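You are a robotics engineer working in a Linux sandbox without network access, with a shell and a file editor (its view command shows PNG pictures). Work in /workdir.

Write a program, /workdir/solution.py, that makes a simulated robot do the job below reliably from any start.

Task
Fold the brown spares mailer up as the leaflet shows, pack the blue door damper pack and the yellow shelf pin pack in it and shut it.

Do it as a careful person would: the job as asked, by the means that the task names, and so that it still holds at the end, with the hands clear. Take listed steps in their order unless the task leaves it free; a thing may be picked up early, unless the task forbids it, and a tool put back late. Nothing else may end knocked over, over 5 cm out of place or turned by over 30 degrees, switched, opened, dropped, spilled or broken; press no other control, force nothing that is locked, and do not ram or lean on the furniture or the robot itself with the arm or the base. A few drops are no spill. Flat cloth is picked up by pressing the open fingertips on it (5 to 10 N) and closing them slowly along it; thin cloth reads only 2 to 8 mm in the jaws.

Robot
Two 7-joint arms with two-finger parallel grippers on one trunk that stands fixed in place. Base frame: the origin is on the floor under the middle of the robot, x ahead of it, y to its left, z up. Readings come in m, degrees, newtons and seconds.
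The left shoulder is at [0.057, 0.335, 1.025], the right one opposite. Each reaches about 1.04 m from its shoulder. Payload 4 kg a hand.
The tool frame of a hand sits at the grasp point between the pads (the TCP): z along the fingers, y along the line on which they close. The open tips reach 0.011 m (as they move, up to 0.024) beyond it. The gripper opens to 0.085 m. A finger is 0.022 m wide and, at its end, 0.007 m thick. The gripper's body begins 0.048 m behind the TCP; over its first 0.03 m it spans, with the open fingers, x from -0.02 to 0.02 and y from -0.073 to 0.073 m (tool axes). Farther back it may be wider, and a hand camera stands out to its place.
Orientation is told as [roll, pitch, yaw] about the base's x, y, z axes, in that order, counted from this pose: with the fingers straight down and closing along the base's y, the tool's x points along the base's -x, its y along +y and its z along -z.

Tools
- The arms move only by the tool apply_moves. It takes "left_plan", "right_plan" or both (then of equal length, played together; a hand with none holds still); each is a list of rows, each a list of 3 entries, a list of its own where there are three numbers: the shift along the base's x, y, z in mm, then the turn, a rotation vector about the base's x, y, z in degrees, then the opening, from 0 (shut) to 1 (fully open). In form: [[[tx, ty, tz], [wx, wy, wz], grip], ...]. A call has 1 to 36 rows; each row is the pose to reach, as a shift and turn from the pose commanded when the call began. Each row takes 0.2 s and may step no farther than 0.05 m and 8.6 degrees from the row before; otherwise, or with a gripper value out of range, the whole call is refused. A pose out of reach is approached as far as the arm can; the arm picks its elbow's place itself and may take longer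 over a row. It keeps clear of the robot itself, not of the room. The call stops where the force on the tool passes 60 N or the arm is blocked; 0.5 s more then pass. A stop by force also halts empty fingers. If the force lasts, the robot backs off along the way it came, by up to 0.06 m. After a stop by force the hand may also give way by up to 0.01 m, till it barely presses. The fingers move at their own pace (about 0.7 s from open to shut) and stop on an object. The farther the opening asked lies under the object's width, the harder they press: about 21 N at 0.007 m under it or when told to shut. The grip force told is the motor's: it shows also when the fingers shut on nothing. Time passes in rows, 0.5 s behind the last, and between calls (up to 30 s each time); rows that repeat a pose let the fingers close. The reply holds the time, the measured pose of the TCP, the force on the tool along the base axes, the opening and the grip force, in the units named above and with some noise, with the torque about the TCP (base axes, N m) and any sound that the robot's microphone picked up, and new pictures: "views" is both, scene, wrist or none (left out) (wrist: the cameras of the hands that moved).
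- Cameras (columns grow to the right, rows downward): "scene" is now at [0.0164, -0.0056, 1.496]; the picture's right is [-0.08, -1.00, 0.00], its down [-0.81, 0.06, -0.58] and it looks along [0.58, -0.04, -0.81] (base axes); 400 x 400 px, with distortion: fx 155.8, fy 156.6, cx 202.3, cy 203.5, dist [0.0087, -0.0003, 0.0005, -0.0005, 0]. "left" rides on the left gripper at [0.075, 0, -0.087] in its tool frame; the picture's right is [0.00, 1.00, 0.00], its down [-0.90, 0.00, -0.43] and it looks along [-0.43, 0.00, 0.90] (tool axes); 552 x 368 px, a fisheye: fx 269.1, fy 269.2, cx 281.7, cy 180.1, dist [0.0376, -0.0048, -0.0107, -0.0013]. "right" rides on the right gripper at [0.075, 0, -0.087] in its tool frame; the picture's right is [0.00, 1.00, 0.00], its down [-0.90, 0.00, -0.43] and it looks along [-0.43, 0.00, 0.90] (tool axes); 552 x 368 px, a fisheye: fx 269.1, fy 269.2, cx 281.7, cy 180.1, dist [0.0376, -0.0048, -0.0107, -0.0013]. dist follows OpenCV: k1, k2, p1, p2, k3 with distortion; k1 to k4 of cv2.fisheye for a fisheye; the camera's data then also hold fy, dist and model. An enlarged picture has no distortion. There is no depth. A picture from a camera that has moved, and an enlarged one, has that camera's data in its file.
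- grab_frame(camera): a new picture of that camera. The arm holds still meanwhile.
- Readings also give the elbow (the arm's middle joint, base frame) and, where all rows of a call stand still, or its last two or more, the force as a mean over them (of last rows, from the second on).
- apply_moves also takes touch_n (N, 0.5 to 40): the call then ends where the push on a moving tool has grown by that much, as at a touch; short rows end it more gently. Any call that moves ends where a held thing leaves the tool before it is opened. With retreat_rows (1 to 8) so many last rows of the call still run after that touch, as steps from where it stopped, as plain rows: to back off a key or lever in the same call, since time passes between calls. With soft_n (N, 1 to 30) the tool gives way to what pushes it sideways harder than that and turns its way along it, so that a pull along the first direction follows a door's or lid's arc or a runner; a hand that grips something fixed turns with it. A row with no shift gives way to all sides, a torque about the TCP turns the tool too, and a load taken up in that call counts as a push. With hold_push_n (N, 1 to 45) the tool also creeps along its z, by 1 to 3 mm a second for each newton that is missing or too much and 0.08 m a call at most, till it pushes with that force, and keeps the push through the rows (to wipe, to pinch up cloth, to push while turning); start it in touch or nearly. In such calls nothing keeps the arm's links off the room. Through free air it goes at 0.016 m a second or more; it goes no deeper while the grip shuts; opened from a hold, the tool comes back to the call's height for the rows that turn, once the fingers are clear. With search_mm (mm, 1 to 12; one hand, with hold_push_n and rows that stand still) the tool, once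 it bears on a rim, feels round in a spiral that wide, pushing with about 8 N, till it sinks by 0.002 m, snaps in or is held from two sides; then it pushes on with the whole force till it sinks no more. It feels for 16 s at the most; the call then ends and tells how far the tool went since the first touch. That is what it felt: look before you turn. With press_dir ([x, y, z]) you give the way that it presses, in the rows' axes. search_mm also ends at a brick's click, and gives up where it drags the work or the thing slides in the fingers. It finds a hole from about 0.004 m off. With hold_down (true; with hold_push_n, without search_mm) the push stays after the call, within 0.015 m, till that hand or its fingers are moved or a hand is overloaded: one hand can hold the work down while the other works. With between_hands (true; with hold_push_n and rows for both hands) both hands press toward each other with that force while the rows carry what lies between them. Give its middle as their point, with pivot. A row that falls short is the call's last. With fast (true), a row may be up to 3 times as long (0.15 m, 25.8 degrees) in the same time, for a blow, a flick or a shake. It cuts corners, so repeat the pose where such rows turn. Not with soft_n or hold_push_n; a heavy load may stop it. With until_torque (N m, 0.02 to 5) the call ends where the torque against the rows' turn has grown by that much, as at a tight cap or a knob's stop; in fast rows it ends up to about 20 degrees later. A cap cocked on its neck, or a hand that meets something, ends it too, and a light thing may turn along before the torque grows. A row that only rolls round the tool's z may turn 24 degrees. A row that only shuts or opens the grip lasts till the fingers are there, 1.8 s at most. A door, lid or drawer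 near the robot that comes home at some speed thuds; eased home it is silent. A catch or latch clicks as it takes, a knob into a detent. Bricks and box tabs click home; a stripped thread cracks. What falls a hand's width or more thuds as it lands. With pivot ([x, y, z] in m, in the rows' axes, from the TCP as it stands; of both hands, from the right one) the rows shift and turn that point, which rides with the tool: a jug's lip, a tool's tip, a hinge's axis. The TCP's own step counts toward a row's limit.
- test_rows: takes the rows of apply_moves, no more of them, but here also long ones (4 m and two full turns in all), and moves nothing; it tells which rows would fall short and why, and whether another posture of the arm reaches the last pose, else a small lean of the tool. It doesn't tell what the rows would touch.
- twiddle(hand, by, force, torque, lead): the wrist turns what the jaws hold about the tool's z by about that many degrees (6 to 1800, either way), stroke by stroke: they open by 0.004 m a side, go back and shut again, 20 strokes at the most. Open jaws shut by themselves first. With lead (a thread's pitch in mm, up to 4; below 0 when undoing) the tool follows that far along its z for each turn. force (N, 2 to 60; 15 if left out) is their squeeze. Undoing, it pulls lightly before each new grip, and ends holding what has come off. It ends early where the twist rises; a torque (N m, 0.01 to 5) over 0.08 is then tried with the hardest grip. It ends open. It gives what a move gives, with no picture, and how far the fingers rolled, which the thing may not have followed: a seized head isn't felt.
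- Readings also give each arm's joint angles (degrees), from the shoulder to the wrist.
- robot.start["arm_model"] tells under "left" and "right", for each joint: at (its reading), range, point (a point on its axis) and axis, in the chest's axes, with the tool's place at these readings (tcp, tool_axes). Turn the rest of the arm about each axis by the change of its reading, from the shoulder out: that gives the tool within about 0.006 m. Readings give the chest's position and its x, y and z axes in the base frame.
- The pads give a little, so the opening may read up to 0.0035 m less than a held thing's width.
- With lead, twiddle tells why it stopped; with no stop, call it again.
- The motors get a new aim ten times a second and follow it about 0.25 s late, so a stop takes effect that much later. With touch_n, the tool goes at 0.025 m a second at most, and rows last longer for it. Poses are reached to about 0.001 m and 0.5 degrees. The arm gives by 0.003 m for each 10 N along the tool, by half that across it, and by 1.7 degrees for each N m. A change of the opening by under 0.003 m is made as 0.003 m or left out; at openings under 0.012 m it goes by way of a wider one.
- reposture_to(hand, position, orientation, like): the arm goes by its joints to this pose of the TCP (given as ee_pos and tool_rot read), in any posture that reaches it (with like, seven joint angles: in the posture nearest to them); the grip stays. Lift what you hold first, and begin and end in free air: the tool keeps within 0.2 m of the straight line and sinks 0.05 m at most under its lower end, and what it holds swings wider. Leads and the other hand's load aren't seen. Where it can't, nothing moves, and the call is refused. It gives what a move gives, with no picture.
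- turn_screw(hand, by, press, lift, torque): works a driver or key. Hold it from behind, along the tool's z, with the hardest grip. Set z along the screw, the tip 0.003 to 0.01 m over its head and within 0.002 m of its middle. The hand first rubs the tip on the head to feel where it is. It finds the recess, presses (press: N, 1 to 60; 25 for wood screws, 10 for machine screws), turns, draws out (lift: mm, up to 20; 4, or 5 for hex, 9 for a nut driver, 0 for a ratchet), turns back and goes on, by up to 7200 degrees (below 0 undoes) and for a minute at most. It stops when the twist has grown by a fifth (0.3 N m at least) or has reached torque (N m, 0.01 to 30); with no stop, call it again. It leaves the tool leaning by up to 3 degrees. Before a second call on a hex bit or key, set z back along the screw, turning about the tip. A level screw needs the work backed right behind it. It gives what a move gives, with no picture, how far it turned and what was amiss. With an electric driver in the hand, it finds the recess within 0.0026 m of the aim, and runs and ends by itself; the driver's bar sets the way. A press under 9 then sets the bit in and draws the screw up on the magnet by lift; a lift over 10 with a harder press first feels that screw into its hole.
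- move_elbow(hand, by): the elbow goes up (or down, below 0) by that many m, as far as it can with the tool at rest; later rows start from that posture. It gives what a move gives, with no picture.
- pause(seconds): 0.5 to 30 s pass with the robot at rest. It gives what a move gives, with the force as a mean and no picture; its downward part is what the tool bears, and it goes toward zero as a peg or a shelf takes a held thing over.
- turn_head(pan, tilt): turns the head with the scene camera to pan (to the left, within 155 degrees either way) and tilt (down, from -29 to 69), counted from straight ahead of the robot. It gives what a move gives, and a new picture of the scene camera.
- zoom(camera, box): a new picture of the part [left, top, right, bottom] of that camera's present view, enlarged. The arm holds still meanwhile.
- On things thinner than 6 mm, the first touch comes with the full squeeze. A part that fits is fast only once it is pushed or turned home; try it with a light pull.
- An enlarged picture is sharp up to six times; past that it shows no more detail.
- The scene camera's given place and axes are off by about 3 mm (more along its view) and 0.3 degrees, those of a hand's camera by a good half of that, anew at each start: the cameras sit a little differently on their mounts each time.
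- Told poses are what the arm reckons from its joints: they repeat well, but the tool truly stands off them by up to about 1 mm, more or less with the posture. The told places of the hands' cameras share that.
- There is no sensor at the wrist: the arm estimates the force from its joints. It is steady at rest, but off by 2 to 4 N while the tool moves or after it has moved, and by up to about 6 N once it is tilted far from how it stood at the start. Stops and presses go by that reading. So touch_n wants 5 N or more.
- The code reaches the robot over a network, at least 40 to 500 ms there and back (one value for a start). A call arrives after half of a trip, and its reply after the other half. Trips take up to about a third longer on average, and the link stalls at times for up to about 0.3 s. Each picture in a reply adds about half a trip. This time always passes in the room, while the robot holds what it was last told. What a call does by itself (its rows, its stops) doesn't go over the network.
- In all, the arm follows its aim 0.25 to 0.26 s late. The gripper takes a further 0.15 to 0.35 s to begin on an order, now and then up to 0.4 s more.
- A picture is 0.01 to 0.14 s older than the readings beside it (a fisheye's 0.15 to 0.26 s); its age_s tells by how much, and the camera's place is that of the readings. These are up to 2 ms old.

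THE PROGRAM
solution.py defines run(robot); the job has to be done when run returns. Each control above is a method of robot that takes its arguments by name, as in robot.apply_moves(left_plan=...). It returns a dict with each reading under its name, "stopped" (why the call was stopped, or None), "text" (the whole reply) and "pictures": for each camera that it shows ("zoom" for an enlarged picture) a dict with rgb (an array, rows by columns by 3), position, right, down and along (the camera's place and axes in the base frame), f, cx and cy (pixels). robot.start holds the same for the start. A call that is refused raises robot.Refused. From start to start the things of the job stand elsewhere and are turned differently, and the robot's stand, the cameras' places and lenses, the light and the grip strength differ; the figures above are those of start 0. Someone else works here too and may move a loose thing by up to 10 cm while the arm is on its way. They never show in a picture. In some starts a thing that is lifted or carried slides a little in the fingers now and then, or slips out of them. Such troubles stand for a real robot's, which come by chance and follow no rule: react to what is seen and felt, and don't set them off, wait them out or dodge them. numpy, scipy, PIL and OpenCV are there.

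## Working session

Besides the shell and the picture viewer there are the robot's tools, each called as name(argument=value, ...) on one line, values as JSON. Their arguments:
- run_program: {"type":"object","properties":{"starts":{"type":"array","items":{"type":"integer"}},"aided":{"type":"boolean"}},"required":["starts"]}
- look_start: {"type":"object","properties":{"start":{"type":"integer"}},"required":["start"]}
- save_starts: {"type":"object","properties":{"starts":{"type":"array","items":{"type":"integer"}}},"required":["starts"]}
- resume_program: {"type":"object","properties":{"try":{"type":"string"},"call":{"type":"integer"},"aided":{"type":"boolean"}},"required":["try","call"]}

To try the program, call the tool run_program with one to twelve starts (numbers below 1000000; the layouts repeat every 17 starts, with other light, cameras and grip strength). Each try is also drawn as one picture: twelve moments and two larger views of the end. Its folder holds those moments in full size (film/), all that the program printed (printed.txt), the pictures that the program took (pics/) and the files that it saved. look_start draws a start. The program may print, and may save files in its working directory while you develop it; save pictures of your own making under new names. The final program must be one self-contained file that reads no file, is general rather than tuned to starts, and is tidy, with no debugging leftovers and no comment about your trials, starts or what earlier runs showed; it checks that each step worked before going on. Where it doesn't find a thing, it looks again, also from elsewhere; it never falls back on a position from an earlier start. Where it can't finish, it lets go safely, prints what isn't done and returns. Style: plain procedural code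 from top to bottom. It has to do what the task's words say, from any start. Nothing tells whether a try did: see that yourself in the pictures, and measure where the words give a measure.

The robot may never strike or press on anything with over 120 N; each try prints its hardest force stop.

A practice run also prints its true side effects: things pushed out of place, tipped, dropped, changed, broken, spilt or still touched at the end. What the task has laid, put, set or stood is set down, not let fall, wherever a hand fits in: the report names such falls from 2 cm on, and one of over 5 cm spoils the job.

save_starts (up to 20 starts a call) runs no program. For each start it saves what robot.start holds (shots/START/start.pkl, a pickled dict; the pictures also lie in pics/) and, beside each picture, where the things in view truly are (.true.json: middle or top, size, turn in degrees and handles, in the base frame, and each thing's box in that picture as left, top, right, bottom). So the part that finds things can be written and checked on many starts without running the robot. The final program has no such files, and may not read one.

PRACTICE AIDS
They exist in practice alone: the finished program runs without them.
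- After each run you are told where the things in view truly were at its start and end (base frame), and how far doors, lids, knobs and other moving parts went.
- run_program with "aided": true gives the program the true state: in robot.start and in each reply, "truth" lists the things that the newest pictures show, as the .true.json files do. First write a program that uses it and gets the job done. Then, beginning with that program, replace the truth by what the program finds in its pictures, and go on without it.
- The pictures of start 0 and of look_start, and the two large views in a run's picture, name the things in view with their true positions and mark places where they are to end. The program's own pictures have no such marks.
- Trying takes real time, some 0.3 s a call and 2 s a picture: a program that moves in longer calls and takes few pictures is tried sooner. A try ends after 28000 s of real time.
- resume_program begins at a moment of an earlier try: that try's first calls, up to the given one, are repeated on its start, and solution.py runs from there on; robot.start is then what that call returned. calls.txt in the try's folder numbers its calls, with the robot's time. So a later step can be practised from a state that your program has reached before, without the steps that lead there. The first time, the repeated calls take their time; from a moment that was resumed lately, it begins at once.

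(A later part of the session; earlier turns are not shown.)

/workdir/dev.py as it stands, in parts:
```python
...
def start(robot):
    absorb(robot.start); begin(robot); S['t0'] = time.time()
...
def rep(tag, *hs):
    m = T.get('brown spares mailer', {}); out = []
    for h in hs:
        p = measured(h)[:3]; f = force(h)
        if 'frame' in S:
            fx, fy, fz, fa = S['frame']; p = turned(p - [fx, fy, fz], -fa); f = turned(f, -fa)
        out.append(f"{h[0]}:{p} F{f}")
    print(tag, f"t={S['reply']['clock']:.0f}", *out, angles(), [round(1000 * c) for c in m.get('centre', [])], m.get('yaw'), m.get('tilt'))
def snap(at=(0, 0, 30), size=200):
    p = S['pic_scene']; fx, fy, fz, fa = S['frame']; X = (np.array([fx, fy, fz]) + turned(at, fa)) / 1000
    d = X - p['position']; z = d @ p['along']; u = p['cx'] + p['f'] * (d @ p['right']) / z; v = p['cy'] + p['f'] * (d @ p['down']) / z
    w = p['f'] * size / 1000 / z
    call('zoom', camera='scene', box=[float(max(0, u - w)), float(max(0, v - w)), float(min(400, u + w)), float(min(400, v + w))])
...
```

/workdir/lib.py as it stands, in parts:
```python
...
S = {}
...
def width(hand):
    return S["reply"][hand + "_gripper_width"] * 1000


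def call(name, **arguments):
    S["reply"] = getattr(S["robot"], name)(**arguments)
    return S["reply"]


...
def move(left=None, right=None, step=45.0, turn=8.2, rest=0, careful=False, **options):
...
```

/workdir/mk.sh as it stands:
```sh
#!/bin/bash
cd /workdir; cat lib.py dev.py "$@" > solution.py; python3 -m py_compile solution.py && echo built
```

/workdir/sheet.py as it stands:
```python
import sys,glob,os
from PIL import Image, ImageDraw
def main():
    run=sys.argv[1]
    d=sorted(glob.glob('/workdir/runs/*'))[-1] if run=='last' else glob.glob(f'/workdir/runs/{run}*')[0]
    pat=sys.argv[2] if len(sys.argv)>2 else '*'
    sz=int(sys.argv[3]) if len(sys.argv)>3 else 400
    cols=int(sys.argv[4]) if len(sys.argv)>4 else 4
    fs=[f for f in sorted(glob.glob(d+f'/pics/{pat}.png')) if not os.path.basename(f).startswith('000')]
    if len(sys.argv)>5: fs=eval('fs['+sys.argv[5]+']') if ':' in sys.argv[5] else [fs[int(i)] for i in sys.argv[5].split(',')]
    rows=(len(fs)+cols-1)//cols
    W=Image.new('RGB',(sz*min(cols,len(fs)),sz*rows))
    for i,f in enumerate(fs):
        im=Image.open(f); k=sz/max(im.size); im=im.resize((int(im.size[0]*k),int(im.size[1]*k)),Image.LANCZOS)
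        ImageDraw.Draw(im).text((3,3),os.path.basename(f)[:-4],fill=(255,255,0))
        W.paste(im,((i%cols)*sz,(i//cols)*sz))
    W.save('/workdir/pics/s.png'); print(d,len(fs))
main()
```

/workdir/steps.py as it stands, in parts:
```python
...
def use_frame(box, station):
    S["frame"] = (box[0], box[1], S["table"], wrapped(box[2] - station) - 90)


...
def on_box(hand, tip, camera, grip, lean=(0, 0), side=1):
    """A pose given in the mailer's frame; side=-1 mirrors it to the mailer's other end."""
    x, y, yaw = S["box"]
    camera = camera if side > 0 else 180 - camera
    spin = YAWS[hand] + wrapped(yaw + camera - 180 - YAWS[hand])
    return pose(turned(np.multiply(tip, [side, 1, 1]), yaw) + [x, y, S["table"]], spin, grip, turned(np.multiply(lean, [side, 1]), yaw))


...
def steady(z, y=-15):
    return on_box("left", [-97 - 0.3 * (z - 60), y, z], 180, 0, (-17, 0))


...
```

```bash
cd /workdir; cat steps.py; cat e13.py
```

```text
def at(tip, yaw, grip, lean=(0, 0)):
    x, y, z, angle = S["frame"]
    return pose(turned(tip, angle) + [x, y, z], yaw + angle + 90, grip, turned(lean, angle))


def use_frame(box, station):
    S["frame"] = (box[0], box[1], S["table"], wrapped(box[2] - station) - 90)


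def by_corner(corner, yaw, grip, lean, across):
    """The pose that puts a corner of the fingertip, so far across the tool's axis in the lean's plane, at a point."""
    a = np.radians(lean)
    return at(np.array(corner, float) - across * np.array([np.cos(a), 0, -np.sin(a)]), yaw, grip, (lean, 0))


def on_arc(hinge, angle, radius, y=0.0):
    a = np.radians(angle)
    return [hinge[0] + radius * np.cos(a) + 1.5 * np.sin(a), y, hinge[1] + radius * np.sin(a) - 1.5 * np.cos(a)]


WALL = (56.4, 1.5)


def slide(box, goal):
    change = wrapped(goal[2] - box[2]); part = min(1, 70 / max(abs(change), 1e-6))
    change *= part; shift = (goal[:2] - box[:2]) * part
    pairs = [((125, 0), (-125, 0)), ((-125, 0), (125, 0)), ((0, 200), (0, -35)), ((0, -35), (0, 200)),
             ((60, 180), (-110, -35)), ((-60, 180), (110, -35)), ((-110, -35), (60, 180)), ((110, -35), (-60, 180))]
    pair = max(pairs, key=lambda q: turned(np.subtract(*q) / np.linalg.norm(np.subtract(*q)), box[2] + change / 2)[1])
    def spot(i, t, z): return pose([*(box[:2] + shift * t + turned(pair[i], box[2] + change * t)), S["table"] + z], (180, -180)[i], 0, (0, (0, -20)[i]))
    move(left=[spot(0, 0, 60), spot(0, 0, 14)], right=[spot(1, 0, 60), spot(1, 0, 14)])
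    move(left=[spot(0, 0, -2)], right=[spot(1, 0, 1)], step=5); rep(f'press {pair}', 'left', 'right')
    ts = np.linspace(0, 1, 5)[1:]
    move(left=[spot(0, t, -2) for t in ts], right=[spot(1, t, 1) for t in ts], step=15); rep(f'moved {box + [*shift, change]}', 'left', 'right')
    move(left=[spot(0, 1, 80)], right=[spot(1, 1, 80)]); rep('up')


def spot(x, z, lean=30): return by_corner([x, -20, z], -270, 1, lean, -11)
def push(angle, r=48, lean=30): return by_corner(on_arc(WALL, angle, r, -20), -270, 1, lean, -11)
def hold_flap(z): return at([0, -158, z + 3.8], 0, 1, (0, -20))


def press_over():
    move(right=[push(110, 50), push(122, 52, 20), push(132, 52, 10)], step=25); rep('132', 'left', 'right')
    move(right=[push(a, 55, 5) for a in range(140, 171, 10)], step=6); rep('170', 'right')
    for a in range(175, 191, 5):
        move(right=[push(a, 55, 5)], step=6); rep(f'{a}', 'right')
        if force('right')[2] > 40: break
    call('pause', seconds=6); rep('pause', 'right')
    move(right=[push(150, 52, 10), push(130, 50, 15), push(110, 50), push(90, 50), push(70, 50), spot(130, 50)]); rep('back', 'left', 'right')


def front_wall():
    hold = lambda z, x=-15: by_corner([x, -20, z], 270, 1, -15, -11)
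    move(left=[hold(80), hold(12)], right=[spot(150, 80), spot(135, -18)])
    move(left=[hold(-11)], right=[spot(105, -18)], step=6); rep('hold', 'left', 'right')
    move(right=[push(a) for a in range(0, 106, 15)], step=25); rep('105', 'left', 'right')
    move(right=[push(a) for a in (85, 65, 45, 30)], step=25); rep('30', 'left', 'right')
    move(left=[hold(20), hold(60, -40), at([-60, -120, 60], 0, 1, (0, -20)), hold_flap(40), hold_flap(12)])
    move(left=[hold_flap(-13)], step=12); rep('hold', 'left', 'right')
    move(right=[push(a, 50) for a in range(45, 101, 15)], step=25); rep('90', 'left', 'right')
    press_over()
    move(right=[spot(130, 120, 0)], left=[hold_flap(20), hold_flap(110), at([-230, -60, 170], 0, 1)]); rep('wall done')


def back_wall():
    move(right=[spot(200, 110), spot(310, 60), spot(305, -28)], left=[at([-150, -100, 170], 0, 1), hold_flap(100), hold_flap(100)])
    move(left=[hold_flap(12)])
    move(left=[hold_flap(-13)], right=[spot(264, -28)], step=12); rep('hold', 'left', 'right')
    move(right=[push(a, 207) for a in range(0, 101, 10)] + [push(98, 150), push(96, 90), push(96, 50)], step=25); rep('96', 'left', 'right')
    press_over()
    move(right=[spot(190, 260, 0)], left=[hold_flap(20), hold_flap(110), at([-230, -60, 170], 0, 1)]); rep('wall done')


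OUTLINE = np.array([(s * x, y) for s in (-1, 1) for x, y in ((142, -113), (219, -54), (219, 54), (132, 201), (77, 270), (60, 278))])


def carry(goal, lid_flat=False):
    """Pinch the front wall and slide the mailer to goal."""
    box = S["box"].copy()
    turn = wrapped(goal[2] - box[2])
    options = [(yaw, t) for t in {turn, turn - 360 * np.sign(turn) if abs(turn) > 150 else turn} for yaw in box[2] % 180 + np.array([-360, -180, 0])]
    yaw, turn = min(options, key=lambda o: max(abs(o[0] + 150), abs(o[0] + o[1] + 150)))
    goal = np.array([*goal[:2], box[2] + turn])
    def grasp(b, z, grip):
        return pose([*(b[:2] + turned([0, -56.4], b[2])), S["table"] + z], yaw + b[2] - box[2], grip)
    high = 110 if lid_flat else 260
    now = S["aim"]["right"]
    move(right=[pose([*now[:2], max(now[2], S["table"] + high)], now[5], 0.55), grasp(box, high, 0.55), grasp(box, 24, 0.55)])
    move(right=[grasp(box, 24, 0)], rest=4); rep(f'pinched {width("right")}', 'right')
    count = int(abs(turn) / 16) + 1
    way = [box + (goal - box) * t / count for t in range(1, count + 1)]
    for b in way:
        b[0] = max(b[0], 195 - min(turned(c, b[2])[0] for c in OUTLINE if lid_flat or c[1] < 60))
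    move(right=[grasp(b, 25, 0) for b in way], step=25); rep(f'carried {way[-1]} {width("right")}', 'right')
    move(right=[grasp(way[-1], 24, 0.55)], rest=3)
    move(right=[grasp(way[-1], 110, 0.55)]); rep('released')
    S["box"] = way[-1]


YAWS = {"left": 145, "right": -145}


def on_box(hand, tip, camera, grip, lean=(0, 0), side=1):
    """A pose given in the mailer's frame; side=-1 mirrors it to the mailer's other end."""
    x, y, yaw = S["box"]
    camera = camera if side > 0 else 180 - camera
    spin = YAWS[hand] + wrapped(yaw + camera - 180 - YAWS[hand])
    return pose(turned(np.multiply(tip, [side, 1, 1]), yaw) + [x, y, S["table"]], spin, grip, turned(np.multiply(lean, [side, 1]), yaw))


def corner(point, lean, across):
    """Where the middle of the fingertips is when a point so far across from it, in the plane of the lean, is at point."""
    return np.array(point, float) - across * np.array([np.cos(np.radians(lean)), 0, -np.sin(np.radians(lean))])


def clamp(side):
    grasp = lambda z, grip: on_box("left", [-46 - 0.14 * z, -56.4, z], 180, grip, (-8, 0), side)
    move(left=[grasp(110, 0.4), grasp(14, 0.4)])
    move(left=[grasp(8, 0.1), grasp(8, 0)], rest=3); rep(f'clamp {width("left")}', 'left')
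    move(left=[grasp(-6, 0)], step=5); rep('clamped', 'left')


def unclamp(side):
    grasp = lambda z, grip: on_box("left", [-46 - 0.14 * z, -56.4, z], 180, grip, (-8, 0), side)
    move(left=[grasp(6, 0)], step=6)
    move(left=[grasp(10, 0.4)], rest=3)
    move(left=[grasp(110, 0.4), on_box("left", [-200, -70, 170], 180, 0.4, (0, 0), side)]); rep('unclamped')


def ear(side, end):
    swing = -22 if end > 0 else 0
    spot = lambda x, y, z=21: on_box("right", [x, end * y, z], -90 + swing, 0, turned([53, 0], swing), side)
    move(right=[spot(190, 115, 40), spot(126, 115)])
    move(right=[spot(127, 72), spot(124, 52), spot(113, 37), spot(97, 26), spot(86, 18), spot(75, 18), spot(64, 27), spot(60, 39 if end > 0 else 36.5)], step=12, rest=2); rep('ear max', 'left', 'right')
    move(right=[spot(64, 25), spot(77, 17), spot(112, 20), spot(190, 30, 40)], step=20); rep('ear done')


def nudge(side):
    spot = lambda x, y: on_box("right", [x, y, 132], -90, 0, (53, 0), side)
    move(right=[spot(190, 115), spot(120, 115)])
    move(right=[spot(120, 57)], step=12); rep('nudge', 'right')
    move(right=[spot(120, 85), spot(200, 60)]); rep('nudged')


def flap(side):
    lift = lambda angle: on_box("right", corner(on_arc((93.2, 1.5), angle, 105, -25), 45, -34.5), -90, 55 / 85, (45, 0), side)
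    jaws = lambda x, z, gap, lean: on_box("right", corner([x, -25, z], lean, -gap / 2), -90, gap / 85, (lean, 0), side)
    move(right=[jaws(260, 60, 55, 45), jaws(255, -42, 55, 45), jaws(205, -42, 55, 45)])
    move(right=[lift(a) for a in range(0, 46, 15)], step=25); rep('flap 45', 'left', 'right')
    move(right=[lift(a) for a in range(60, 91, 15)], step=20); rep('flap 90', 'left', 'right')
    for k in ((70, 98, 55, 45), (56, 80, 53, 37), (50, 62, 50, 23), (55, 42, 42, 14), (60, 28, 36, 6), (64, 17, 32, 0), (70, 10, 26, 0), (79, 9, 16, 0), (90, 9, 0, 0)):
        move(right=[jaws(*k)], step=10, turn=5, rest=1); rep(f'roll {k} {width("right"):.1f}', 'right')
    move(right=[jaws(75, 12, 30, 0)], rest=2)
    move(right=[jaws(75, 80, 30, 0)]); rep('flap done')
    seat(side)


def seat(side):
    spot = lambda z: on_box("right", [88, -20, z], -90, 0, (0, 0), side)
    move(right=[spot(85)], rest=3)
    move(right=[spot(66)])
    for z in (60, 57, 54):
        move(right=[spot(z)], step=3); rep(f'seat {z}', 'right')
    move(right=[spot(110)]); rep('seated')


def wing(side):
    hold = lambda z, grip: on_box("left", [5 - 0.18 * (z - 150), 56.4, z], 180, grip, (-10, 0), side)
    spot = lambda x, y: on_box("right", [x, y, 128], -90, 0, (65, 0), side)
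    move(left=[on_box("left", [-200, -70, 270], 180, 0.5, (0, 0), side), hold(270, 0.5), hold(156, 0.5)], right=[spot(200, -20), spot(190, 95), spot(119, 95)])
    move(left=[hold(152, 0)], rest=4); rep(f'lid held {width("left")}', 'left')
    move(left=[hold(146, 0)], step=5); rep('pressed', 'left')
    move(right=[spot(119, 72), spot(117, 52), spot(106, 37)], step=12); rep('wing 45', 'left', 'right')
    move(right=[spot(90, 26), spot(78, 18), spot(67, 18), spot(56, 27), spot(52, 39)], step=12, rest=2); rep('wing max', 'left', 'right'); snap((0, 0, 100), 170)
    move(right=[spot(56, 25), spot(69, 10), spot(90, -15), spot(190, -30)], step=20); rep('wing done')
    move(left=[hold(156, 0.5)], rest=3)
    move(left=[hold(270, 0.5), on_box("left", [-200, -70, 270], 180, 0.5, (0, 0), side)]); rep('let go')


def reach(hand, poses):
    place0, axes0 = tool_of(S["aim"][hand]); rows = []
    for p in poses:
        place, axes = tool_of(p)
        rows.append([(place - place0).tolist(), Rotation.from_matrix(axes @ axes0.T).as_rotvec(degrees=True).tolist(), float(p[6])])
    print(hand, S['robot'].test_rows(**{hand + '_plan': rows})['text'][:600])


def steady(z, y=-15):
    return on_box("left", [-97 - 0.3 * (z - 60), y, z], 180, 0, (-17, 0))


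def tuck():
    def pinch(angle, r, grip, back=0):
        a = np.radians(angle)
        return on_box("right", [40, 58 + back - r * np.sin(a), 170 + r * np.cos(a)], 0, grip, (0, -angle))
    def fold(angle, r=36):
        a = np.radians(angle)
        front = 58 - r * np.sin(a) + 1.5 * np.cos(a)
        rear = 60 + min(4, (180 - angle) / 8)
        return on_box("right", [30, (front + rear) / 2, 170 + r * np.cos(a) + 1.5 * np.sin(a)], 0, (rear - front) / 85)
    move(left=[on_box("left", [-220, 60, 200], 180, 0), steady(130), steady(70)], right=[on_box("right", [40, -56, 280], 0, 0.5), pinch(0, 100, 0.5), pinch(0, 14, 0.5)])
    move(left=[steady(52)], right=[pinch(0, 14, 0)], step=5, rest=3); rep(f'tuck held {width("right")}', 'left', 'right')
    move(right=[pinch(a, 14, 0, a / 6) for a in range(10, 91, 10)], turn=6, rest=3); rep('tuck 90', 'left', 'right'); snap((0, 0, 100), 170)
    move(right=[pinch(a, 14, 0, (a - 50) / 3) for a in (70, 50)], turn=6)
    move(right=[pinch(50, 14, 0.4)], rest=3)
    move(right=[pinch(50, 80, 0.4)]); rep('tuck free')
    move(right=[on_box("right", [30, 58, 260], 0, 0.2), fold(10, 40)])
    for angles in ((30, 45, 60), (75, 90), (105, 120), (135, 150), (165,)):
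        move(right=[fold(a) for a in angles], step=8, rest=1); rep(f'fold {angles[-1]} {width("right")}', 'right')
    move(right=[on_box("right", [30, 57, 134], 0, 0)], rest=10); rep(f'squeezed {width("right")}', 'right'); snap((0, 0, 100), 170)
    move(right=[on_box("right", [30, 50, 134], 0, 0.3), on_box("right", [30, 28, 140], 0, 1)], rest=3)
    move(right=[on_box("right", [30, 28, 210], 0, 1)]); rep('tuck done'); snap((0, 0, 100), 170)


def shut():
    def push(angle, r=85):
        a = np.radians(angle)
        return on_box("right", [25, 56.4 - r * np.sin(a) + 1.5 * np.cos(a) + 7, 60.6 + r * np.cos(a) + 1.5 * np.sin(a)], 0, 0)
    move(right=[on_box("right", [25, 90, 210], 0, 0), push(-20)])
    for angles in ((0, 15, 30), (40,), (50,), (60,), (70,), (80,), (88,)):
        move(right=[push(a) for a in angles], step=8); rep(f'shut {angles[-1]}', 'left', 'right')
        if force('right')[2] > 15: break
    snap((0, 0, 60), 170)
    for z in (60, 57, 54):
        move(right=[on_box("right", [25, -30, z], 0, 0)], step=4); rep(f'press {z}', 'right')
    move(right=[on_box("right", [25, -30, 200], 0, 0)], step=15); rep('shut')
    move(left=[steady(130), on_box("left", [-220, 60, 200], 180, 0)], right=[on_box("right", [100, -150, 200], 0, 0)]); rep('clear')
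    call('pause', seconds=5); rep('later'); snap((0, 0, 60), 170)

def run(robot):
    start(robot); S['table'] = 730; edge = -197
    wide(); S['box'] = true_box(); use_frame(S['box'], 0)
    tuck()
    shut()
    print(time.time() - S['t0'])
```

```bash
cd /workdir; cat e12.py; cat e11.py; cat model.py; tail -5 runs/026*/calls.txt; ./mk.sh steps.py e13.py
```

```text
def run(robot):
    start(robot); S['table'] = 730; edge = -197; side = 1
    wide(); S['box'] = true_box(); use_frame(S['box'], -90)
    wing(1)
    move(right=[on_box('right', [200, -70, 200], -90, 0, (0, 0), side)])
    carry(np.array([470, edge + 150, 90]))
    wide(); S['box'] = true_box(); use_frame(S['box'], 90); side = -1
    move(right=[on_box('right', [200, -70, 160], -90, 0, (20, 0), side)])
    wing(-1)
    move(right=[on_box('right', [200, -70, 200], -90, 0, (0, 0), side)])
    carry(np.array([470, edge + 130, 0]))
    wide(); S['box'] = true_box(); use_frame(S['box'], 0); snap((0, 0, 100), 170); rep('end')
    arc = lambda hand, x, cam, a: on_box(hand, [x, 56.4 - 15 * np.sin(np.radians(a)), 170 + 15 * np.cos(np.radians(a))], cam, 0, (0, -a))
    reach('right', [arc('right', 45, 0, a) for a in range(0, 111, 10)])
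    S['box'][2] = -90
    reach('right', [arc('right', 45, 0, a) for a in range(0, 111, 10)])
    reach('left', [arc('left', -45, 180, a) for a in range(0, 111, 10)])
    print(time.time() - S['t0'])

def run(robot):
    start(robot); S['table'] = 730; edge = -197; side = 1
    S['box'] = np.array([470, -47, -90.]); use_frame(S['box'], -90)
    S['aim']['left'] = on_box("left", [-46 + 0.84, -56.4, -6], 180, 0, (-8, 0), side)
    jaws = lambda x, z, gap, lean: on_box("right", corner([x, -25, z], lean, -gap / 2), -90, gap / 85, (lean, 0), side)
    for k in ((60, 28, 36, 6), (64, 17, 32, 0), (70, 10, 26, 0), (79, 9, 16, 0), (90, 9, 0, 0)):
        move(right=[jaws(*k)], step=10, turn=5, rest=2); rep(f'roll {k} {width("right"):.1f} {S["reply"]["right_finger_force"]}', 'right')
    move(right=[jaws(75, 12, 30, 0)], rest=2)
    move(right=[jaws(75, 80, 30, 0)]); rep('flap done')
    seat(side)
    unclamp(side)
    move(right=[on_box('right', [220, -60, 160], -90, 0, (0, 0), side)])
    wide(); snap((0, 0, 60), 170); rep('end')
    print(time.time() - S['t0'])


def mirrored(points):
    return points + [(-x, y) for x, y in reversed(points)]


def blank():
    """Each panel: its parent, a point on its crease, the way it lies from that crease, and its outline in the flat blank."""
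    panels = {
        "floor": (None, None, None, mirrored([(93.2, -56.4), (93.2, 56.4)])),
        "front": ("floor", (0, -56.4), (0, -1), mirrored([(90, -56.4), (90, -115.5), (11, -115.5), (8, -107.7), (0, -104.5)])),
        "back": ("floor", (0, 56.4), (0, 1), mirrored([(90, 56.4), (90, 115.6)])),
        "lid": ("back", (0, 115.6), (0, 1), mirrored([(82.3, 115.6), (82.3, 225.1)])),
        "tuck": ("lid", (0, 225.1), (0, 1), mirrored([(77.2, 225.1), (77.2, 256), (75.5, 264.4), (70.8, 271.6), (63.6, 276.3), (55.2, 278)])),
    }
    for s in (1, -1):
        def sided(points):
            return [(s * x, y) for x, y in points]
        for wall, t in (("front", -1), ("back", 1)):
            panels[wall + " ear", s] = (wall, (s * 90, 0), (s, 0), sided([(90, t * 59.7), (142.2, t * 59.7), (142.2, t * 97.5), (118, t * 113), (90, t * 113)]))
        panels["outer", s] = ("floor", (s * 93.2, 0), (s, 0), sided([(93.2, -57.8), (152.3, -57.8), (152.3, 57.8), (93.2, 57.8)]))
        panels["top", s] = (("outer", s), (s * 152.3, 0), (s, 0), sided([(152.3, -53.7), (159.1, -53.7), (159.1, 53.7), (152.3, 53.7)]))
        panels["inner", s] = (("top", s), (s * 159.1, 0), (s, 0), sided([(159.1, -53.7), (215.5, -50.8), (215.5, 50.8), (159.1, 53.7)]))
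        panels["wing", s] = ("lid", (s * 82.3, 0), (s, 0), sided([(82.3, 119), (101, 130), (118, 146), (131.6, 165), (131.6, 201), (82.3, 219)]))
    return panels


PANELS = blank()


def folded(bends):
    """Where each panel of the flat blank comes to lie, as a turn and a shift, with the creases bent by these angles."""
    places = {}
    for name, (parent, point, way, _) in PANELS.items():
        if parent is None:
            places[name] = np.eye(3), np.zeros(3)
            continue
        angle = bends.get(name, bends.get(name[0], 0))
        turn = Rotation.from_rotvec(np.array([way[1], -way[0], 0]) * angle, degrees=True).as_matrix()
        point = np.array([*point, 1.5])
        above, shift = places[parent]
        places[name] = above @ turn, above @ (point - turn @ point) + shift
    return places
182 408.1 s grab_frame
183 408.7 s zoom
184 409.3 s test_rows
185 409.7 s test_rows
186 410.0 s test_rows
built
```

resume_program(try="026_start16", call=181, aided=true)

```text
start 16: the program ran to its end; ended at 482 s after 36 calls; force stops 0; side effects: none; picture: runs/027_start16/film.png
truly, at the start (base frame, m): brown spares mailer middle [0.507, -0.06, 0.731], turned 1.0 degrees; blue door damper pack middle [0.81, -0.031, 0.738], turned -29.0 degrees; brown spares mailer inside top [0.507, -0.056, 0.733], turned 1.0 degrees; yellow shelf pin pack middle [0.802, 0.067, 0.738], turned -17.0 degrees; mailer leaflet middle [0.55, 0.333, 0.987], turned 0.0 degrees; brown spares mailer tuck flap middle [0.502, 0.191, 0.731], turned to -0.0 degrees (shut 90.0, open 0.0); brown spares mailer lid middle [0.504, 0.111, 0.731], turned to -0.0 degrees (shut 90.0, open 0.0); brown spares mailer right lid wing middle [0.607, 0.114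, 0.731], turned to 0.0 degrees (shut 90.0, open 0.0); brown spares mailer left lid wing middle [0.4, 0.109, 0.731], turned to 0.0 degrees (shut 90.0, open 0.0); brown spares mailer back wall middle [0.505, 0.027, 0.731], turned to -0.0 degrees (shut 90.0, open 0.0); brown spares mailer front wall middle [0.509, -0.145, 0.731], turned to 0.0 degrees (shut 90.0, open 0.0); brown spares mailer right back ear middle [0.62, 0.027, 0.731], turned to 0.0 degrees (shut 90.0, open 0.0); brown spares mailer left back ear middle [0.391, 0.023, 0.731], turned to 0.0 degrees (shut 90.0, open 0.0); brown spares mailer left front ear middle [0.394, -0.147, 0.731], turned to -0.0 degrees (shut 90.0, open 0.0); brown spares mailer right front ear middle [0.624, -0.142, 0.731], turned to -0.0 degrees (shut 90.0, open 0.0); brown spares mailer left outer wall middle [0.384, -0.062, 0.731], turned to -0.0 degrees (shut 90.0, open 0.0)
truly, at the end (base frame, m): brown spares mailer middle [0.477, -0.075, 0.731], turned -4.0 degrees; blue door damper pack middle [0.81, -0.031, 0.738], turned -29.0 degrees; yellow shelf pin pack middle [0.802, 0.067, 0.738], turned -17.0 degrees; brown spares mailer tuck flap middle [0.473, -0.125, 0.841], turned to 79.3 degrees (shut 90.0, open 0.0); brown spares mailer right lid wing middle [0.559, -0.082, 0.808], turned to 89.6 degrees (shut 90.0, open 0.0); brown spares mailer right wall top middle [0.567, -0.081, 0.79], turned to 92.1 degrees (shut 90.0, open 0.0); brown spares mailer left lid wing middle [0.396, -0.071, 0.808], turned to 93.1 degrees (shut 90.0, open 0.0); brown spares mailer left wall top middle [0.387, -0.069, 0.791], turned to 83.2 degrees (shut 90.0, open 0.0); brown spares mailer lid middle [0.478, -0.063, 0.825], turned to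 50.6 degrees (shut 90.0, open 0.0); brown spares mailer front wall middle [0.473, -0.131, 0.761], turned to 90.8 degrees (shut 90.0, open 0.0); brown spares mailer right outer wall middle [0.57, -0.081, 0.761], turned to 89.5 degrees (shut 90.0, open 0.0); brown spares mailer right inner wall middle [0.563, -0.081, 0.761], turned to 87.2 degrees (shut 90.0, open 0.0); brown spares mailer left outer wall middle [0.383, -0.069, 0.761], turned to 89.6 degrees (shut 90.0, open 0.0); brown spares mailer left inner wall middle [0.391, -0.069, 0.762], turned to 96.0 degrees (shut 90.0, open 0.0); brown spares mailer back wall middle [0.48, -0.019, 0.761], turned to 91.1 degrees (shut 90.0, open 0.0); mailer leaflet middle [0.55, 0.333, 0.987], turned 0.0 degrees
truly, parts that move: brown spares mailer tuck flap turns from 90 (shut) to 0 (open) degrees: -0 at the start, -1.9 to 172 on the way, 79.3 at the end; brown spares mailer lid turns from 90 (shut) to 0 (open) degrees: -0 at the start, -5.5 to 86.1 on the way, 50.6 at the end; brown spares mailer right lid wing turns from 90 (shut) to 0 (open) degrees: 0 at the start, 0 to 167.3 on the way, 89.6 at the end; brown spares mailer left lid wing turns from 90 (shut) to 0 (open) degrees: 0 at the start, 0 to 172 on the way, 93.1 at the end; brown spares mailer back wall turns from 90 (shut) to 0 (open) degrees: -0 at the start, -0 to 91.3 on the way, 91.1 at the end; brown spares mailer front wall turns from 90 (shut) to 0 (open) degrees: 0 at the start, 0 to 91.3 on the way, 90.8 at the end; brown spares mailer right back ear turns from 90 (shut) to 0 (open) degrees: 0 at the start, 0 to 0 on the way, 0 at the end; brown spares mailer left back ear turns from 90 (shut) to 0 (open) degrees: 0 at the start, 0 to 0 on the way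, 0 at the end
474, -66, 732] 1.0 0
squeezed 8.0 t=447 r:[-56.6  29.6 135. ] F[0.1 1.2 3.1] BW=90 FW=90 LIW=96 LLW=93 LOW=90 LWT=83 RIW=87 RLW=90 ROW=90 RWT=92 TF=172 [474, -66, 731] 1.0 0
tuck done t=452 BW=91 FW=90 LIW=96 LLW=93 LOW=90 LWT=83 lid=2 RIW=87 RLW=90 ROW=90 RWT=92 TF=99 [474, -66, 731] 1.0 0
shut 30 t=458 l:[ 17.  -92.3  59.7] F[-1.4  1.9 12.7] r:[-22.   25.9 136.5] F[-2.8  1.3  1.3] BW=91 FW=90 LIW=96 LLW=93 LOW=90 LWT=83 lid=24 RIW=87 RLW=90 ROW=90 RWT=92 TF=99 [477, -72, 732] -2.0 0
shut 40 t=459 l:[ 17.  -92.4  59.7] F[-1.3  1.5 12.8] r:[-10.   24.3 127.4] F[-3.3  1.1  1.2] BW=91 FW=90 LIW=96 LLW=93 LOW=90 LWT=83 lid=34 RIW=87 RLW=90 ROW=90 RWT=92 TF=99 [477, -72, 731] -2.0 0
shut 50 t=460 l:[ 17.  -92.5  59.6] F[-1.5  1.5 12.9] r:[  0.5  24.7 117.4] F[-2.  -1.2  2.7] BW=91 FW=90 LIW=96 LLW=93 LOW=90 LWT=83 lid=43 RIW=87 RLW=90 ROW=90 RWT=92 TF=99 [477, -72, 731] -2.0 0
shut 60 t=462 l:[ 17.  -92.5  59.6] F[-1.5  1.5 13. ] r:[  9.6  24.6 105.7] F[-1.  -0.3  3.5] BW=91 FW=90 LIW=96 LLW=93 LOW=90 LWT=83 lid=54 RIW=87 RLW=90 ROW=90 RWT=92 TF=99 [477, -72, 731] -2.0 0
shut 70 t=463 l:[ 17.  -93.2  59.8] F[-0.9  0.8 12.3] r:[14.1 24.7 95.7] F[-1.  -0.4  9.9] BW=91 FW=90 LIW=96 LLW=93 LOW=90 LWT=83 lid=61 RIW=87 RLW=90 ROW=90 RWT=92 TF=98 [477, -72, 731] -2.0 0
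shut 80 t=464 l:[ 16.9 -93.3  59.8] F[-1.1  1.  11.8] r:[20.7 24.6 76.8] F[-0.8  1.1  2.2] BW=91 FW=90 LIW=96 LLW=93 LOW=90 LWT=83 lid=77 RIW=87 RLW=90 ROW=90 RWT=92 TF=81 [477, -72, 731] -2.0 0
shut 88 t=466 l:[ 16.9 -93.3  59.8] F[-1.2  0.5 12.6] r:[21.6 24.5 68.7] F[0.6 1.  8.3] BW=91 FW=91 LIW=96 LLW=93 LOW=90 LWT=83 lid=83 RIW=87 RLW=90 ROW=90 RWT=92 TF=72 [477, -72, 731] -2.0 0
press 60 t=468 r:[25.6 25.3 66.1] F[-5.1  1.  10.6] BW=91 FW=91 LIW=96 LLW=93 LOW=90 LWT=83 lid=85 RIW=87 RLW=90 ROW=90 RWT=92 TF=63 [478, -75, 731] -4.0 0
press 57 t=469 r:[25.8 25.2 65.3] F[-3.9 -0.1 15.7] BW=91 FW=91 LIW=96 LLW=93 LOW=90 LWT=83 lid=86 RIW=87 RLW=90 ROW=90 RWT=92 TF=58 [478, -75, 731] -4.0 0
press 54 t=470 r:[25.9 25.2 64.9] F[-2.9 -0.9 19.8] BW=91 FW=91 LIW=96 LLW=93 LOW=90 LWT=83 lid=86 RIW=87 RLW=90 ROW=90 RWT=92 TF=53 [478, -75, 731] -4.0 0
shut t=473 BW=91 FW=91 LIW=96 LLW=93 LOW=90 LWT=83 lid=51 RIW=87 RLW=90 ROW=90 RWT=92 TF=79 [478, -75, 732] -4.0 0
clear t=476 BW=91 FW=91 LIW=96 LLW=93 LOW=90 LWT=83 lid=51 RIW=87 RLW=90 ROW=90 RWT=92 TF=79 [477, -75, 731] -4.0 0
later t=482 BW=91 FW=91 LIW=96 LLW=93 LOW=90 LWT=83 lid=51 RIW=87 RLW=90 ROW=90 RWT=92 TF=79 [477, -75, 731] -4.0 0
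222.60542750358582
```

```bash
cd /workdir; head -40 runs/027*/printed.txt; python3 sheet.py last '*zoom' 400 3
```

```text
tuck held 2.8 t=421 l:[ 15.2 -95.3  59.8] F[-5.4 -3.  14.7] r:[-58.   39.6 183.5] F[-0.7  1.3 -0.3] BW=91 FW=90 LIW=96 LLW=93 LOW=90 LWT=83 lid=-2 RIW=87 RLW=90 ROW=90 RWT=92 TF=1 [473, -67, 732] 0.0 0
tuck 90 t=426 l:[ 15.8 -94.   59.8] F[-4.5 -1.7 14.6] r:[-58.4  39.8 169.9] F[ 0.7 -4.6  1.8] BW=88 FW=90 LIW=96 LLW=93 LOW=90 LWT=83 lid=-6 RIW=87 RLW=90 ROW=90 RWT=92 TF=96 [474, -66, 732] 1.0 0
tuck free t=432 BW=90 FW=90 LIW=96 LLW=93 LOW=90 LWT=83 lid=-1 RIW=87 RLW=90 ROW=90 RWT=92 TF=50 [474, -66, 731] 1.0 0
fold 60 36.8 t=437 r:[-46.   29.5 190.3] F[0.  0.5 0.9] BW=90 FW=90 LIW=96 LLW=93 LOW=90 LWT=83 lid=1 RIW=87 RLW=90 ROW=90 RWT=92 TF=61 [474, -66, 731] 1.0 0
fold 90 42.8 t=439 r:[-42.7  30.  172.9] F[ 0.9 -1.4  3.1] BW=90 FW=90 LIW=96 LLW=93 LOW=90 LWT=83 lid=2 RIW=87 RLW=90 ROW=90 RWT=92 TF=87 [474, -66, 731] 1.0 0
fold 120 38.0 t=441 r:[-44.8  30.  155.3] F[ 1.1 -0.4  5.2] BW=90 FW=90 LIW=96 LLW=93 LOW=90 LWT=83 lid=2 RIW=87 RLW=90 ROW=90 RWT=92 TF=119 [474, -66, 731] 1.0 0
fold 150 25.6 t=442 r:[-50.3  29.6 140.9] F[1.4 1.3 2.8] BW=90 FW=90 LIW=96 LLW=93 LOW=90 LWT=83 lid=-2 RIW=87 RLW=90 ROW=90 RWT=92 TF=144 [474, -66, 731] 1.0 0
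fold 165 14.8 t=444 r:[-54.4  29.8 135.6] F[0.3 2.1 1.3] BW=90 FW=90 LIW=96 LLW=93 LOW=90 LWT=83 lid=-1 RIW=87 RLW=90 ROW=90 RWT=92 TF=161 [474, -66, 732] 1.0 0
squeezed 8.0 t=447 r:[-56.6  29.6 135. ] F[0.1 1.2 3.1] BW=90 FW=90 LIW=96 LLW=93 LOW=90 LWT=83 RIW=87 RLW=90 ROW=90 RWT=92 TF=172 [474, -66, 731] 1.0 0
tuck done t=452 BW=91 FW=90 LIW=96 LLW=93 LOW=90 LWT=83 lid=2 RIW=87 RLW=90 ROW=90 RWT=92 TF=99 [474, -66, 731] 1.0 0
shut 30 t=458 l:[ 17.  -92.3  59.7] F[-1.4  1.9 12.7] r:[-22.   25.9 136.5] F[-2.8  1.3  1.3] BW=91 FW=90 LIW=96 LLW=93 LOW=90 LWT=83 lid=24 RIW=87 RLW=90 ROW=90 RWT=92 TF=99 [477, -72, 732] -2.0 0
shut 40 t=459 l:[ 17.  -92.4  59.7] F[-1.3  1.5 12.8] r:[-10.   24.3 127.4] F[-3.3  1.1  1.2] BW=91 FW=90 LIW=96 LLW=93 LOW=90 LWT=83 lid=34 RIW=87 RLW=90 ROW=90 RWT=92 TF=99 [477, -72, 731] -2.0 0
shut 50 t=460 l:[ 17.  -92.5  59.6] F[-1.5  1.5 12.9] r:[  0.5  24.7 117.4] F[-2.  -1.2  2.7] BW=91 FW=90 LIW=96 LLW=93 LOW=90 LWT=83 lid=43 RIW=87 RLW=90 ROW=90 RWT=92 TF=99 [477, -72, 731] -2.0 0
shut 60 t=462 l:[ 17.  -92.5  59.6] F[-1.5  1.5 13. ] r:[  9.6  24.6 105.7] F[-1.  -0.3  3.5] BW=91 FW=90 LIW=96 LLW=93 LOW=90 LWT=83 lid=54 RIW=87 RLW=90 ROW=90 RWT=92 TF=99 [477, -72, 731] -2.0 0
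shut 70 t=463 l:[ 17.  -93.2  59.8] F[-0.9  0.8 12.3] r:[14.1 24.7 95.7] F[-1.  -0.4  9.9] BW=91 FW=90 LIW=96 LLW=93 LOW=90 LWT=83 lid=61 RIW=87 RLW=90 ROW=90 RWT=92 TF=98 [477, -72, 731] -2.0 0
shut 80 t=464 l:[ 16.9 -93.3  59.8] F[-1.1  1.  11.8] r:[20.7 24.6 76.8] F[-0.8  1.1  2.2] BW=91 FW=90 LIW=96 LLW=93 LOW=90 LWT=83 lid=77 RIW=87 RLW=90 ROW=90 RWT=92 TF=81 [477, -72, 731] -2.0 0
shut 88 t=466 l:[ 16.9 -93.3  59.8] F[-1.2  0.5 12.6] r:[21.6 24.5 68.7] F[0.6 1.  8.3] BW=91 FW=91 LIW=96 LLW=93 LOW=90 LWT=83 lid=83 RIW=87 RLW=90 ROW=90 RWT=92 TF=72 [477, -72, 731] -2.0 0
press 60 t=468 r:[25.6 25.3 66.1] F[-5.1  1.  10.6] BW=91 FW=91 LIW=96 LLW=93 LOW=90 LWT=83 lid=85 RIW=87 RLW=90 ROW=90 RWT=92 TF=63 [478, -75, 731] -4.0 0
press 57 t=469 r:[25.8 25.2 65.3] F[-3.9 -0.1 15.7] BW=91 FW=91 LIW=96 LLW=93 LOW=90 LWT=83 lid=86 RIW=87 RLW=90 ROW=90 RWT=92 TF=58 [478, -75, 731] -4.0 0
press 54 t=470 r:[25.9 25.2 64.9] F[-2.9 -0.9 19.8] BW=91 FW=91 LIW=96 LLW=93 LOW=90 LWT=83 lid=86 RIW=87 RLW=90 ROW=90 RWT=92 TF=53 [478, -75, 731] -4.0 0
shut t=473 BW=91 FW=91 LIW=96 LLW=93 LOW=90 LWT=83 lid=51 RIW=87 RLW=90 ROW=90 RWT=92 TF=79 [478, -75, 732] -4.0 0
clear t=476 BW=91 FW=91 LIW=96 LLW=93 LOW=90 LWT=83 lid=51 RIW=87 RLW=90 ROW=90 RWT=92 TF=79 [477, -75, 731] -4.0 0
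later t=482 BW=91 FW=91 LIW=96 LLW=93 LOW=90 LWT=83 lid=51 RIW=87 RLW=90 ROW=90 RWT=92 TF=79 [477, -75, 731] -4.0 0
222.60542750358582
/workdir/runs/027_start16 5
```

View /workdir/pics/s.png

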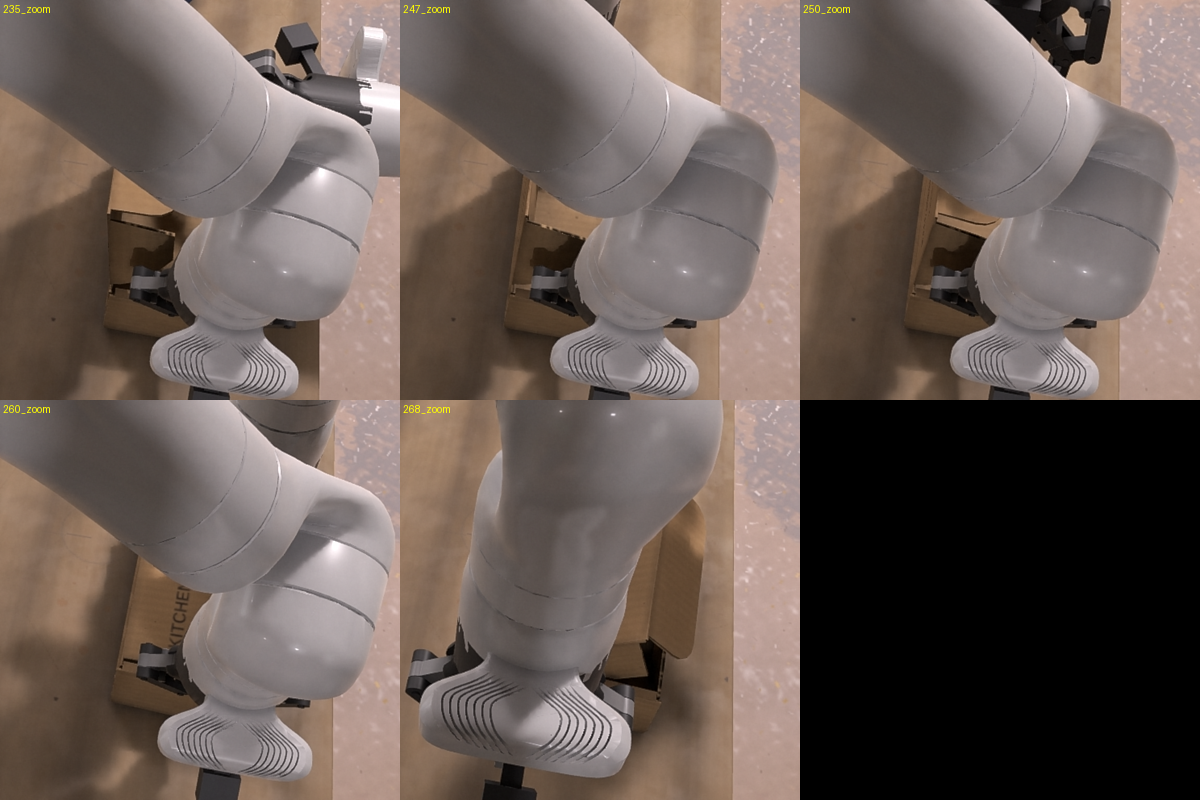

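```bash
cd /workdir; awk '$1>=200' runs/027*/calls.txt | cut -c1-60 | tr '\n' ';'; cat lg.sh; ./lg.sh | cut -c1-230 | sed -n '1,22p'
```

```text
200 451.9 s apply_moves;201 452.2 s zoom;202 454.9 s apply_moves;203 457.8 s apply_moves;204 459.2 s apply_moves;205 460.4 s apply_moves;206 461.8 s apply_moves;207 463.1 s apply_moves;208 464.4 s apply_moves;209 465.7 s apply_moves;210 466.1 s zoom;211 467.7 s apply_moves;212 469.0 s apply_moves;213 470.1 s apply_moves;214 473.2 s apply_moves;215 475.6 s apply_moves;216 481.5 s pause;217 481.9 s zoom;d=$(ls -d /workdir/runs/* | tail -1); cat $d/log.txt | sed 's/  */ /g; s/apply_moves//; s/\[ /[/g'
2  414.0 l [366 57 960 0 0 107] el [173 267 1425] j [32 18 -13 98 5 64 27] r [495 -123 943 0 0 -180] el [304 -356 1367] j [-4 36 -50 85 29 72 -50]
3  418.7 l [372 -82 801 -17 0 0] el [240 131 1349] j [49 40 -20 101 44 42 82] r [512 -8 914 0 0 -180] el [355 -270 1318] j [13 46 -46 71 32 76 -58]
4  421.0 l [377 -82 790 -17 0 0] el [242 124 1344] j [50 41 -19 101 45 40 81] r [512 -9 917 0 0 -180] el [355 -270 1319] j [13 46 -46 71 32 76 -58]
5  426.0 l [378 -83 790 -18 0 0] el [242 124 1344] j [50 41 -19 101 46 40 81] r [512 -9 900 0 -89 -180] el [345 -607 887] j [-42 110 -88 100 23 32 -4]
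7  429.1 l [378 -83 790 -18 0 0] el [242 124 1344] j [50 41 -19 101 46 40 81] r [512 -19 909 0 -50 -180] el [369 -536 1224] j [-32 63 -74 101 20 32 -30]
8  430.8 l [378 -83 790 -18 0 0] el [242 124 1344] j [50 41 -19 101 46 40 81] r [512 -18 908 0 -50 -180] el [370 -534 1224] j [-32 63 -73 101 20 33 -30]
9  432.1 l [378 -83 790 -18 0 0] el [242 124 1344] j [50 41 -19 101 46 40 81] r [511 -71 952 0 -50 -180] el [332 -572 1236] j [-40 61 -79 100 18 41 -29]
10  435.0 l [378 -83 790 -18 0 0] el [242 124 1344] j [50 41 -19 101 46 40 81] r [501 -8 942 0 0 -180] el [351 -279 1325] j [11 45 -51 70 34 80 -60]
11  437.1 l [378 -83 790 -18 0 0] el [242 124 1344] j [50 41 -19 101 46 40 81] r [501 -21 918 0 0 -180] el [353 -286 1324] j [10 45 -50 74 34 76 -60]
12  438.9 l [378 -83 790 -18 0 0] el [242 124 1344] j [50 41 -19 101 46 40 81] r [502 -24 902 0 0 -180] el [356 -289 1321] j [9 46 -50 76 35 73 -60]
13  441.0 l [378 -83 790 -18 0 0] el [242 124 1344] j [50 41 -19 101 46 40 81] r [502 -22 886 0 0 -180] el [364 -286 1313] j [10 48 -50 78 37 72 -62]
14  442.5 l [378 -83 790 -18 0 0] el [242 124 1344] j [50 41 -19 101 46 40 81] r [502 -17 872 0 0 -180] el [369 -280 1307] j [10 49 -49 78 37 70 -62]
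15  444.2 l [378 -83 790 -18 0 0] el [242 124 1344] j [50 41 -19 101 46 40 81] r [502 -13 866 0 0 -180] el [371 -276 1304] j [11 49 -49 78 38 70 -63]
16  447.4 l [378 -83 790 -18 0 0] el [242 124 1344] j [50 41 -19 101 46 40 81] r [502 -10 866 0 0 -180] el [371 -275 1303] j [11 49 -49 77 37 70 -63]
18  449.8 l [378 -83 790 -18 0 0] el [242 124 1344] j [50 41 -19 101 46 40 81] r [501 -39 857 0 0 -180] el [368 -297 1310] j [8 48 -49 82 37 67 -61]
19  451.9 l [378 -83 790 -18 0 0] el [242 124 1344] j [50 41 -19 101 46 40 81] r [502 -39 939 0 0 -180] el [348 -302 1331] j [7 44 -52 75 34 76 -58]
21  454.9 l [378 -83 790 -18 0 0] el [242 124 1344] j [50 41 -19 101 46 40 81] r [497 27 884 0 0 -180] el [372 -247 1294] j [16 51 -49 72 38 73 -65]
22  457.8 l [380 -84 790 -18 1 0] el [242 124 1344] j [50 41 -18 101 46 40 81] r [498 -45 867 0 0 -180] el [361 -302 1318] j [7 46 -49 83 37 67 -61]
23  459.2 l [380 -84 790 -18 1 0] el [242 124 1344] j [50 41 -18 101 46 40 81] r [496 -57 857 0 0 -180] el [363 -313 1316] j [5 47 -50 85 38 66 -62]
24  460.4 l [379 -84 790 -18 1 0] el [242 124 1344] j [50 41 -18 101 46 40 81] r [497 -68 847 0 0 -180] el [365 -319 1315] j [4 47 -50 87 38 64 -62]
25  461.8 l [379 -84 790 -18 1 0] el [242 124 1344] j [50 41 -18 101 46 40 81] r [497 -77 836 0 0 -180] el [367 -324 1313] j [3 47 -49 89 39 62 -61]
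26  463.1 l [379 -84 790 -18 1 0] el [242 124 1344] j [50 41 -18 101 46 40 81] r [497 -81 826 0 0 -180] el [369 -326 1311] j [2 48 -48 90 40 60 -62]
```

```bash
cd /workdir; cat > e14.py <<'EOF'

def guide(lid, tuck, lean=25, x=20):
    """Jaws astride the tuck's crease: the rear finger on the lid, the front one on the tuck."""
    a, t = np.radians(lid), np.radians(lid + tuck)
    along, out = np.array([-np.sin(a), np.cos(a)]), np.array([np.cos(a), np.sin(a)])
    down, face = np.array([-np.sin(t), np.cos(t)]), np.array([np.cos(t), np.sin(t)])
    hinge = np.array([56.4, 60.6])
    front = hinge + 109.5 * along + 28 * down + 1.5 * face
    across = np.array([np.cos(np.radians(lean)), np.sin(np.radians(lean))])
    gap = (1.5 - (front - hinge) @ out) / (across @ out)
    return on_box("right", [x, *(front + across * gap / 2)], 0, gap / 85, (0, -lean)), gap


def run(robot):
    start(robot); S['table'] = 730; edge = -197
    S['box'] = np.array([474, -66, 1.]); use_frame(S['box'], 0)
    S['aim']['left'] = steady(52)
    def push(angle, r=100):
        a = np.radians(angle)
        return on_box("right", [20, 56.4 - r * np.sin(a) + 1.5 * np.cos(a) - 42.5, 60.6 + r * np.cos(a) + 1.5 * np.sin(a)], 0, 1)
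    move(right=[on_box("right", [20, 45, 210], 0, 1), push(-15)])
    move(right=[push(a) for a in (0, 15, 30)] + [push(45, 90)], step=12); rep('45', 'left', 'right')
    for lid, tuck in ((50, 100), (50, 118), (56, 118), (62, 118), (68, 116), (73, 112)):
        p, gap = guide(lid, tuck, 15)
        move(right=[p], step=6, rest=3); rep(f'guide {lid} {tuck} {gap:.0f} {width("right"):.0f}', 'left', 'right')
    move(right=[on_box("right", [20, -25, 78], 0, 0.9, (0, -10))], step=6, rest=3); rep('open', 'right')
    move(right=[on_box("right", [20, -25, 130], 0, 0.9, (0, 0))], step=10, rest=3); rep('off', 'right')
    move(right=[on_box("right", [20, -35, 130], 0, 0, (0, 0))], rest=3)
    for z in (90, 80, 72, 66, 63, 60, 57, 54):
        move(right=[on_box("right", [20, -35, z], 0, 0)], step=4); rep(f'press {z}', 'right')
    move(right=[on_box("right", [25, -30, 200], 0, 0)], step=15); rep('shut')
    move(left=[steady(130), on_box("left", [-120, 200, 200], 180, 0)], right=[on_box("right", [100, -150, 200], 0, 0)]); rep('clear')
    call('pause', seconds=5); rep('later'); snap((0, 0, 60), 170)
    print(time.time() - S['t0'])
EOF
./mk.sh steps.py e14.py
```

```text
built
```

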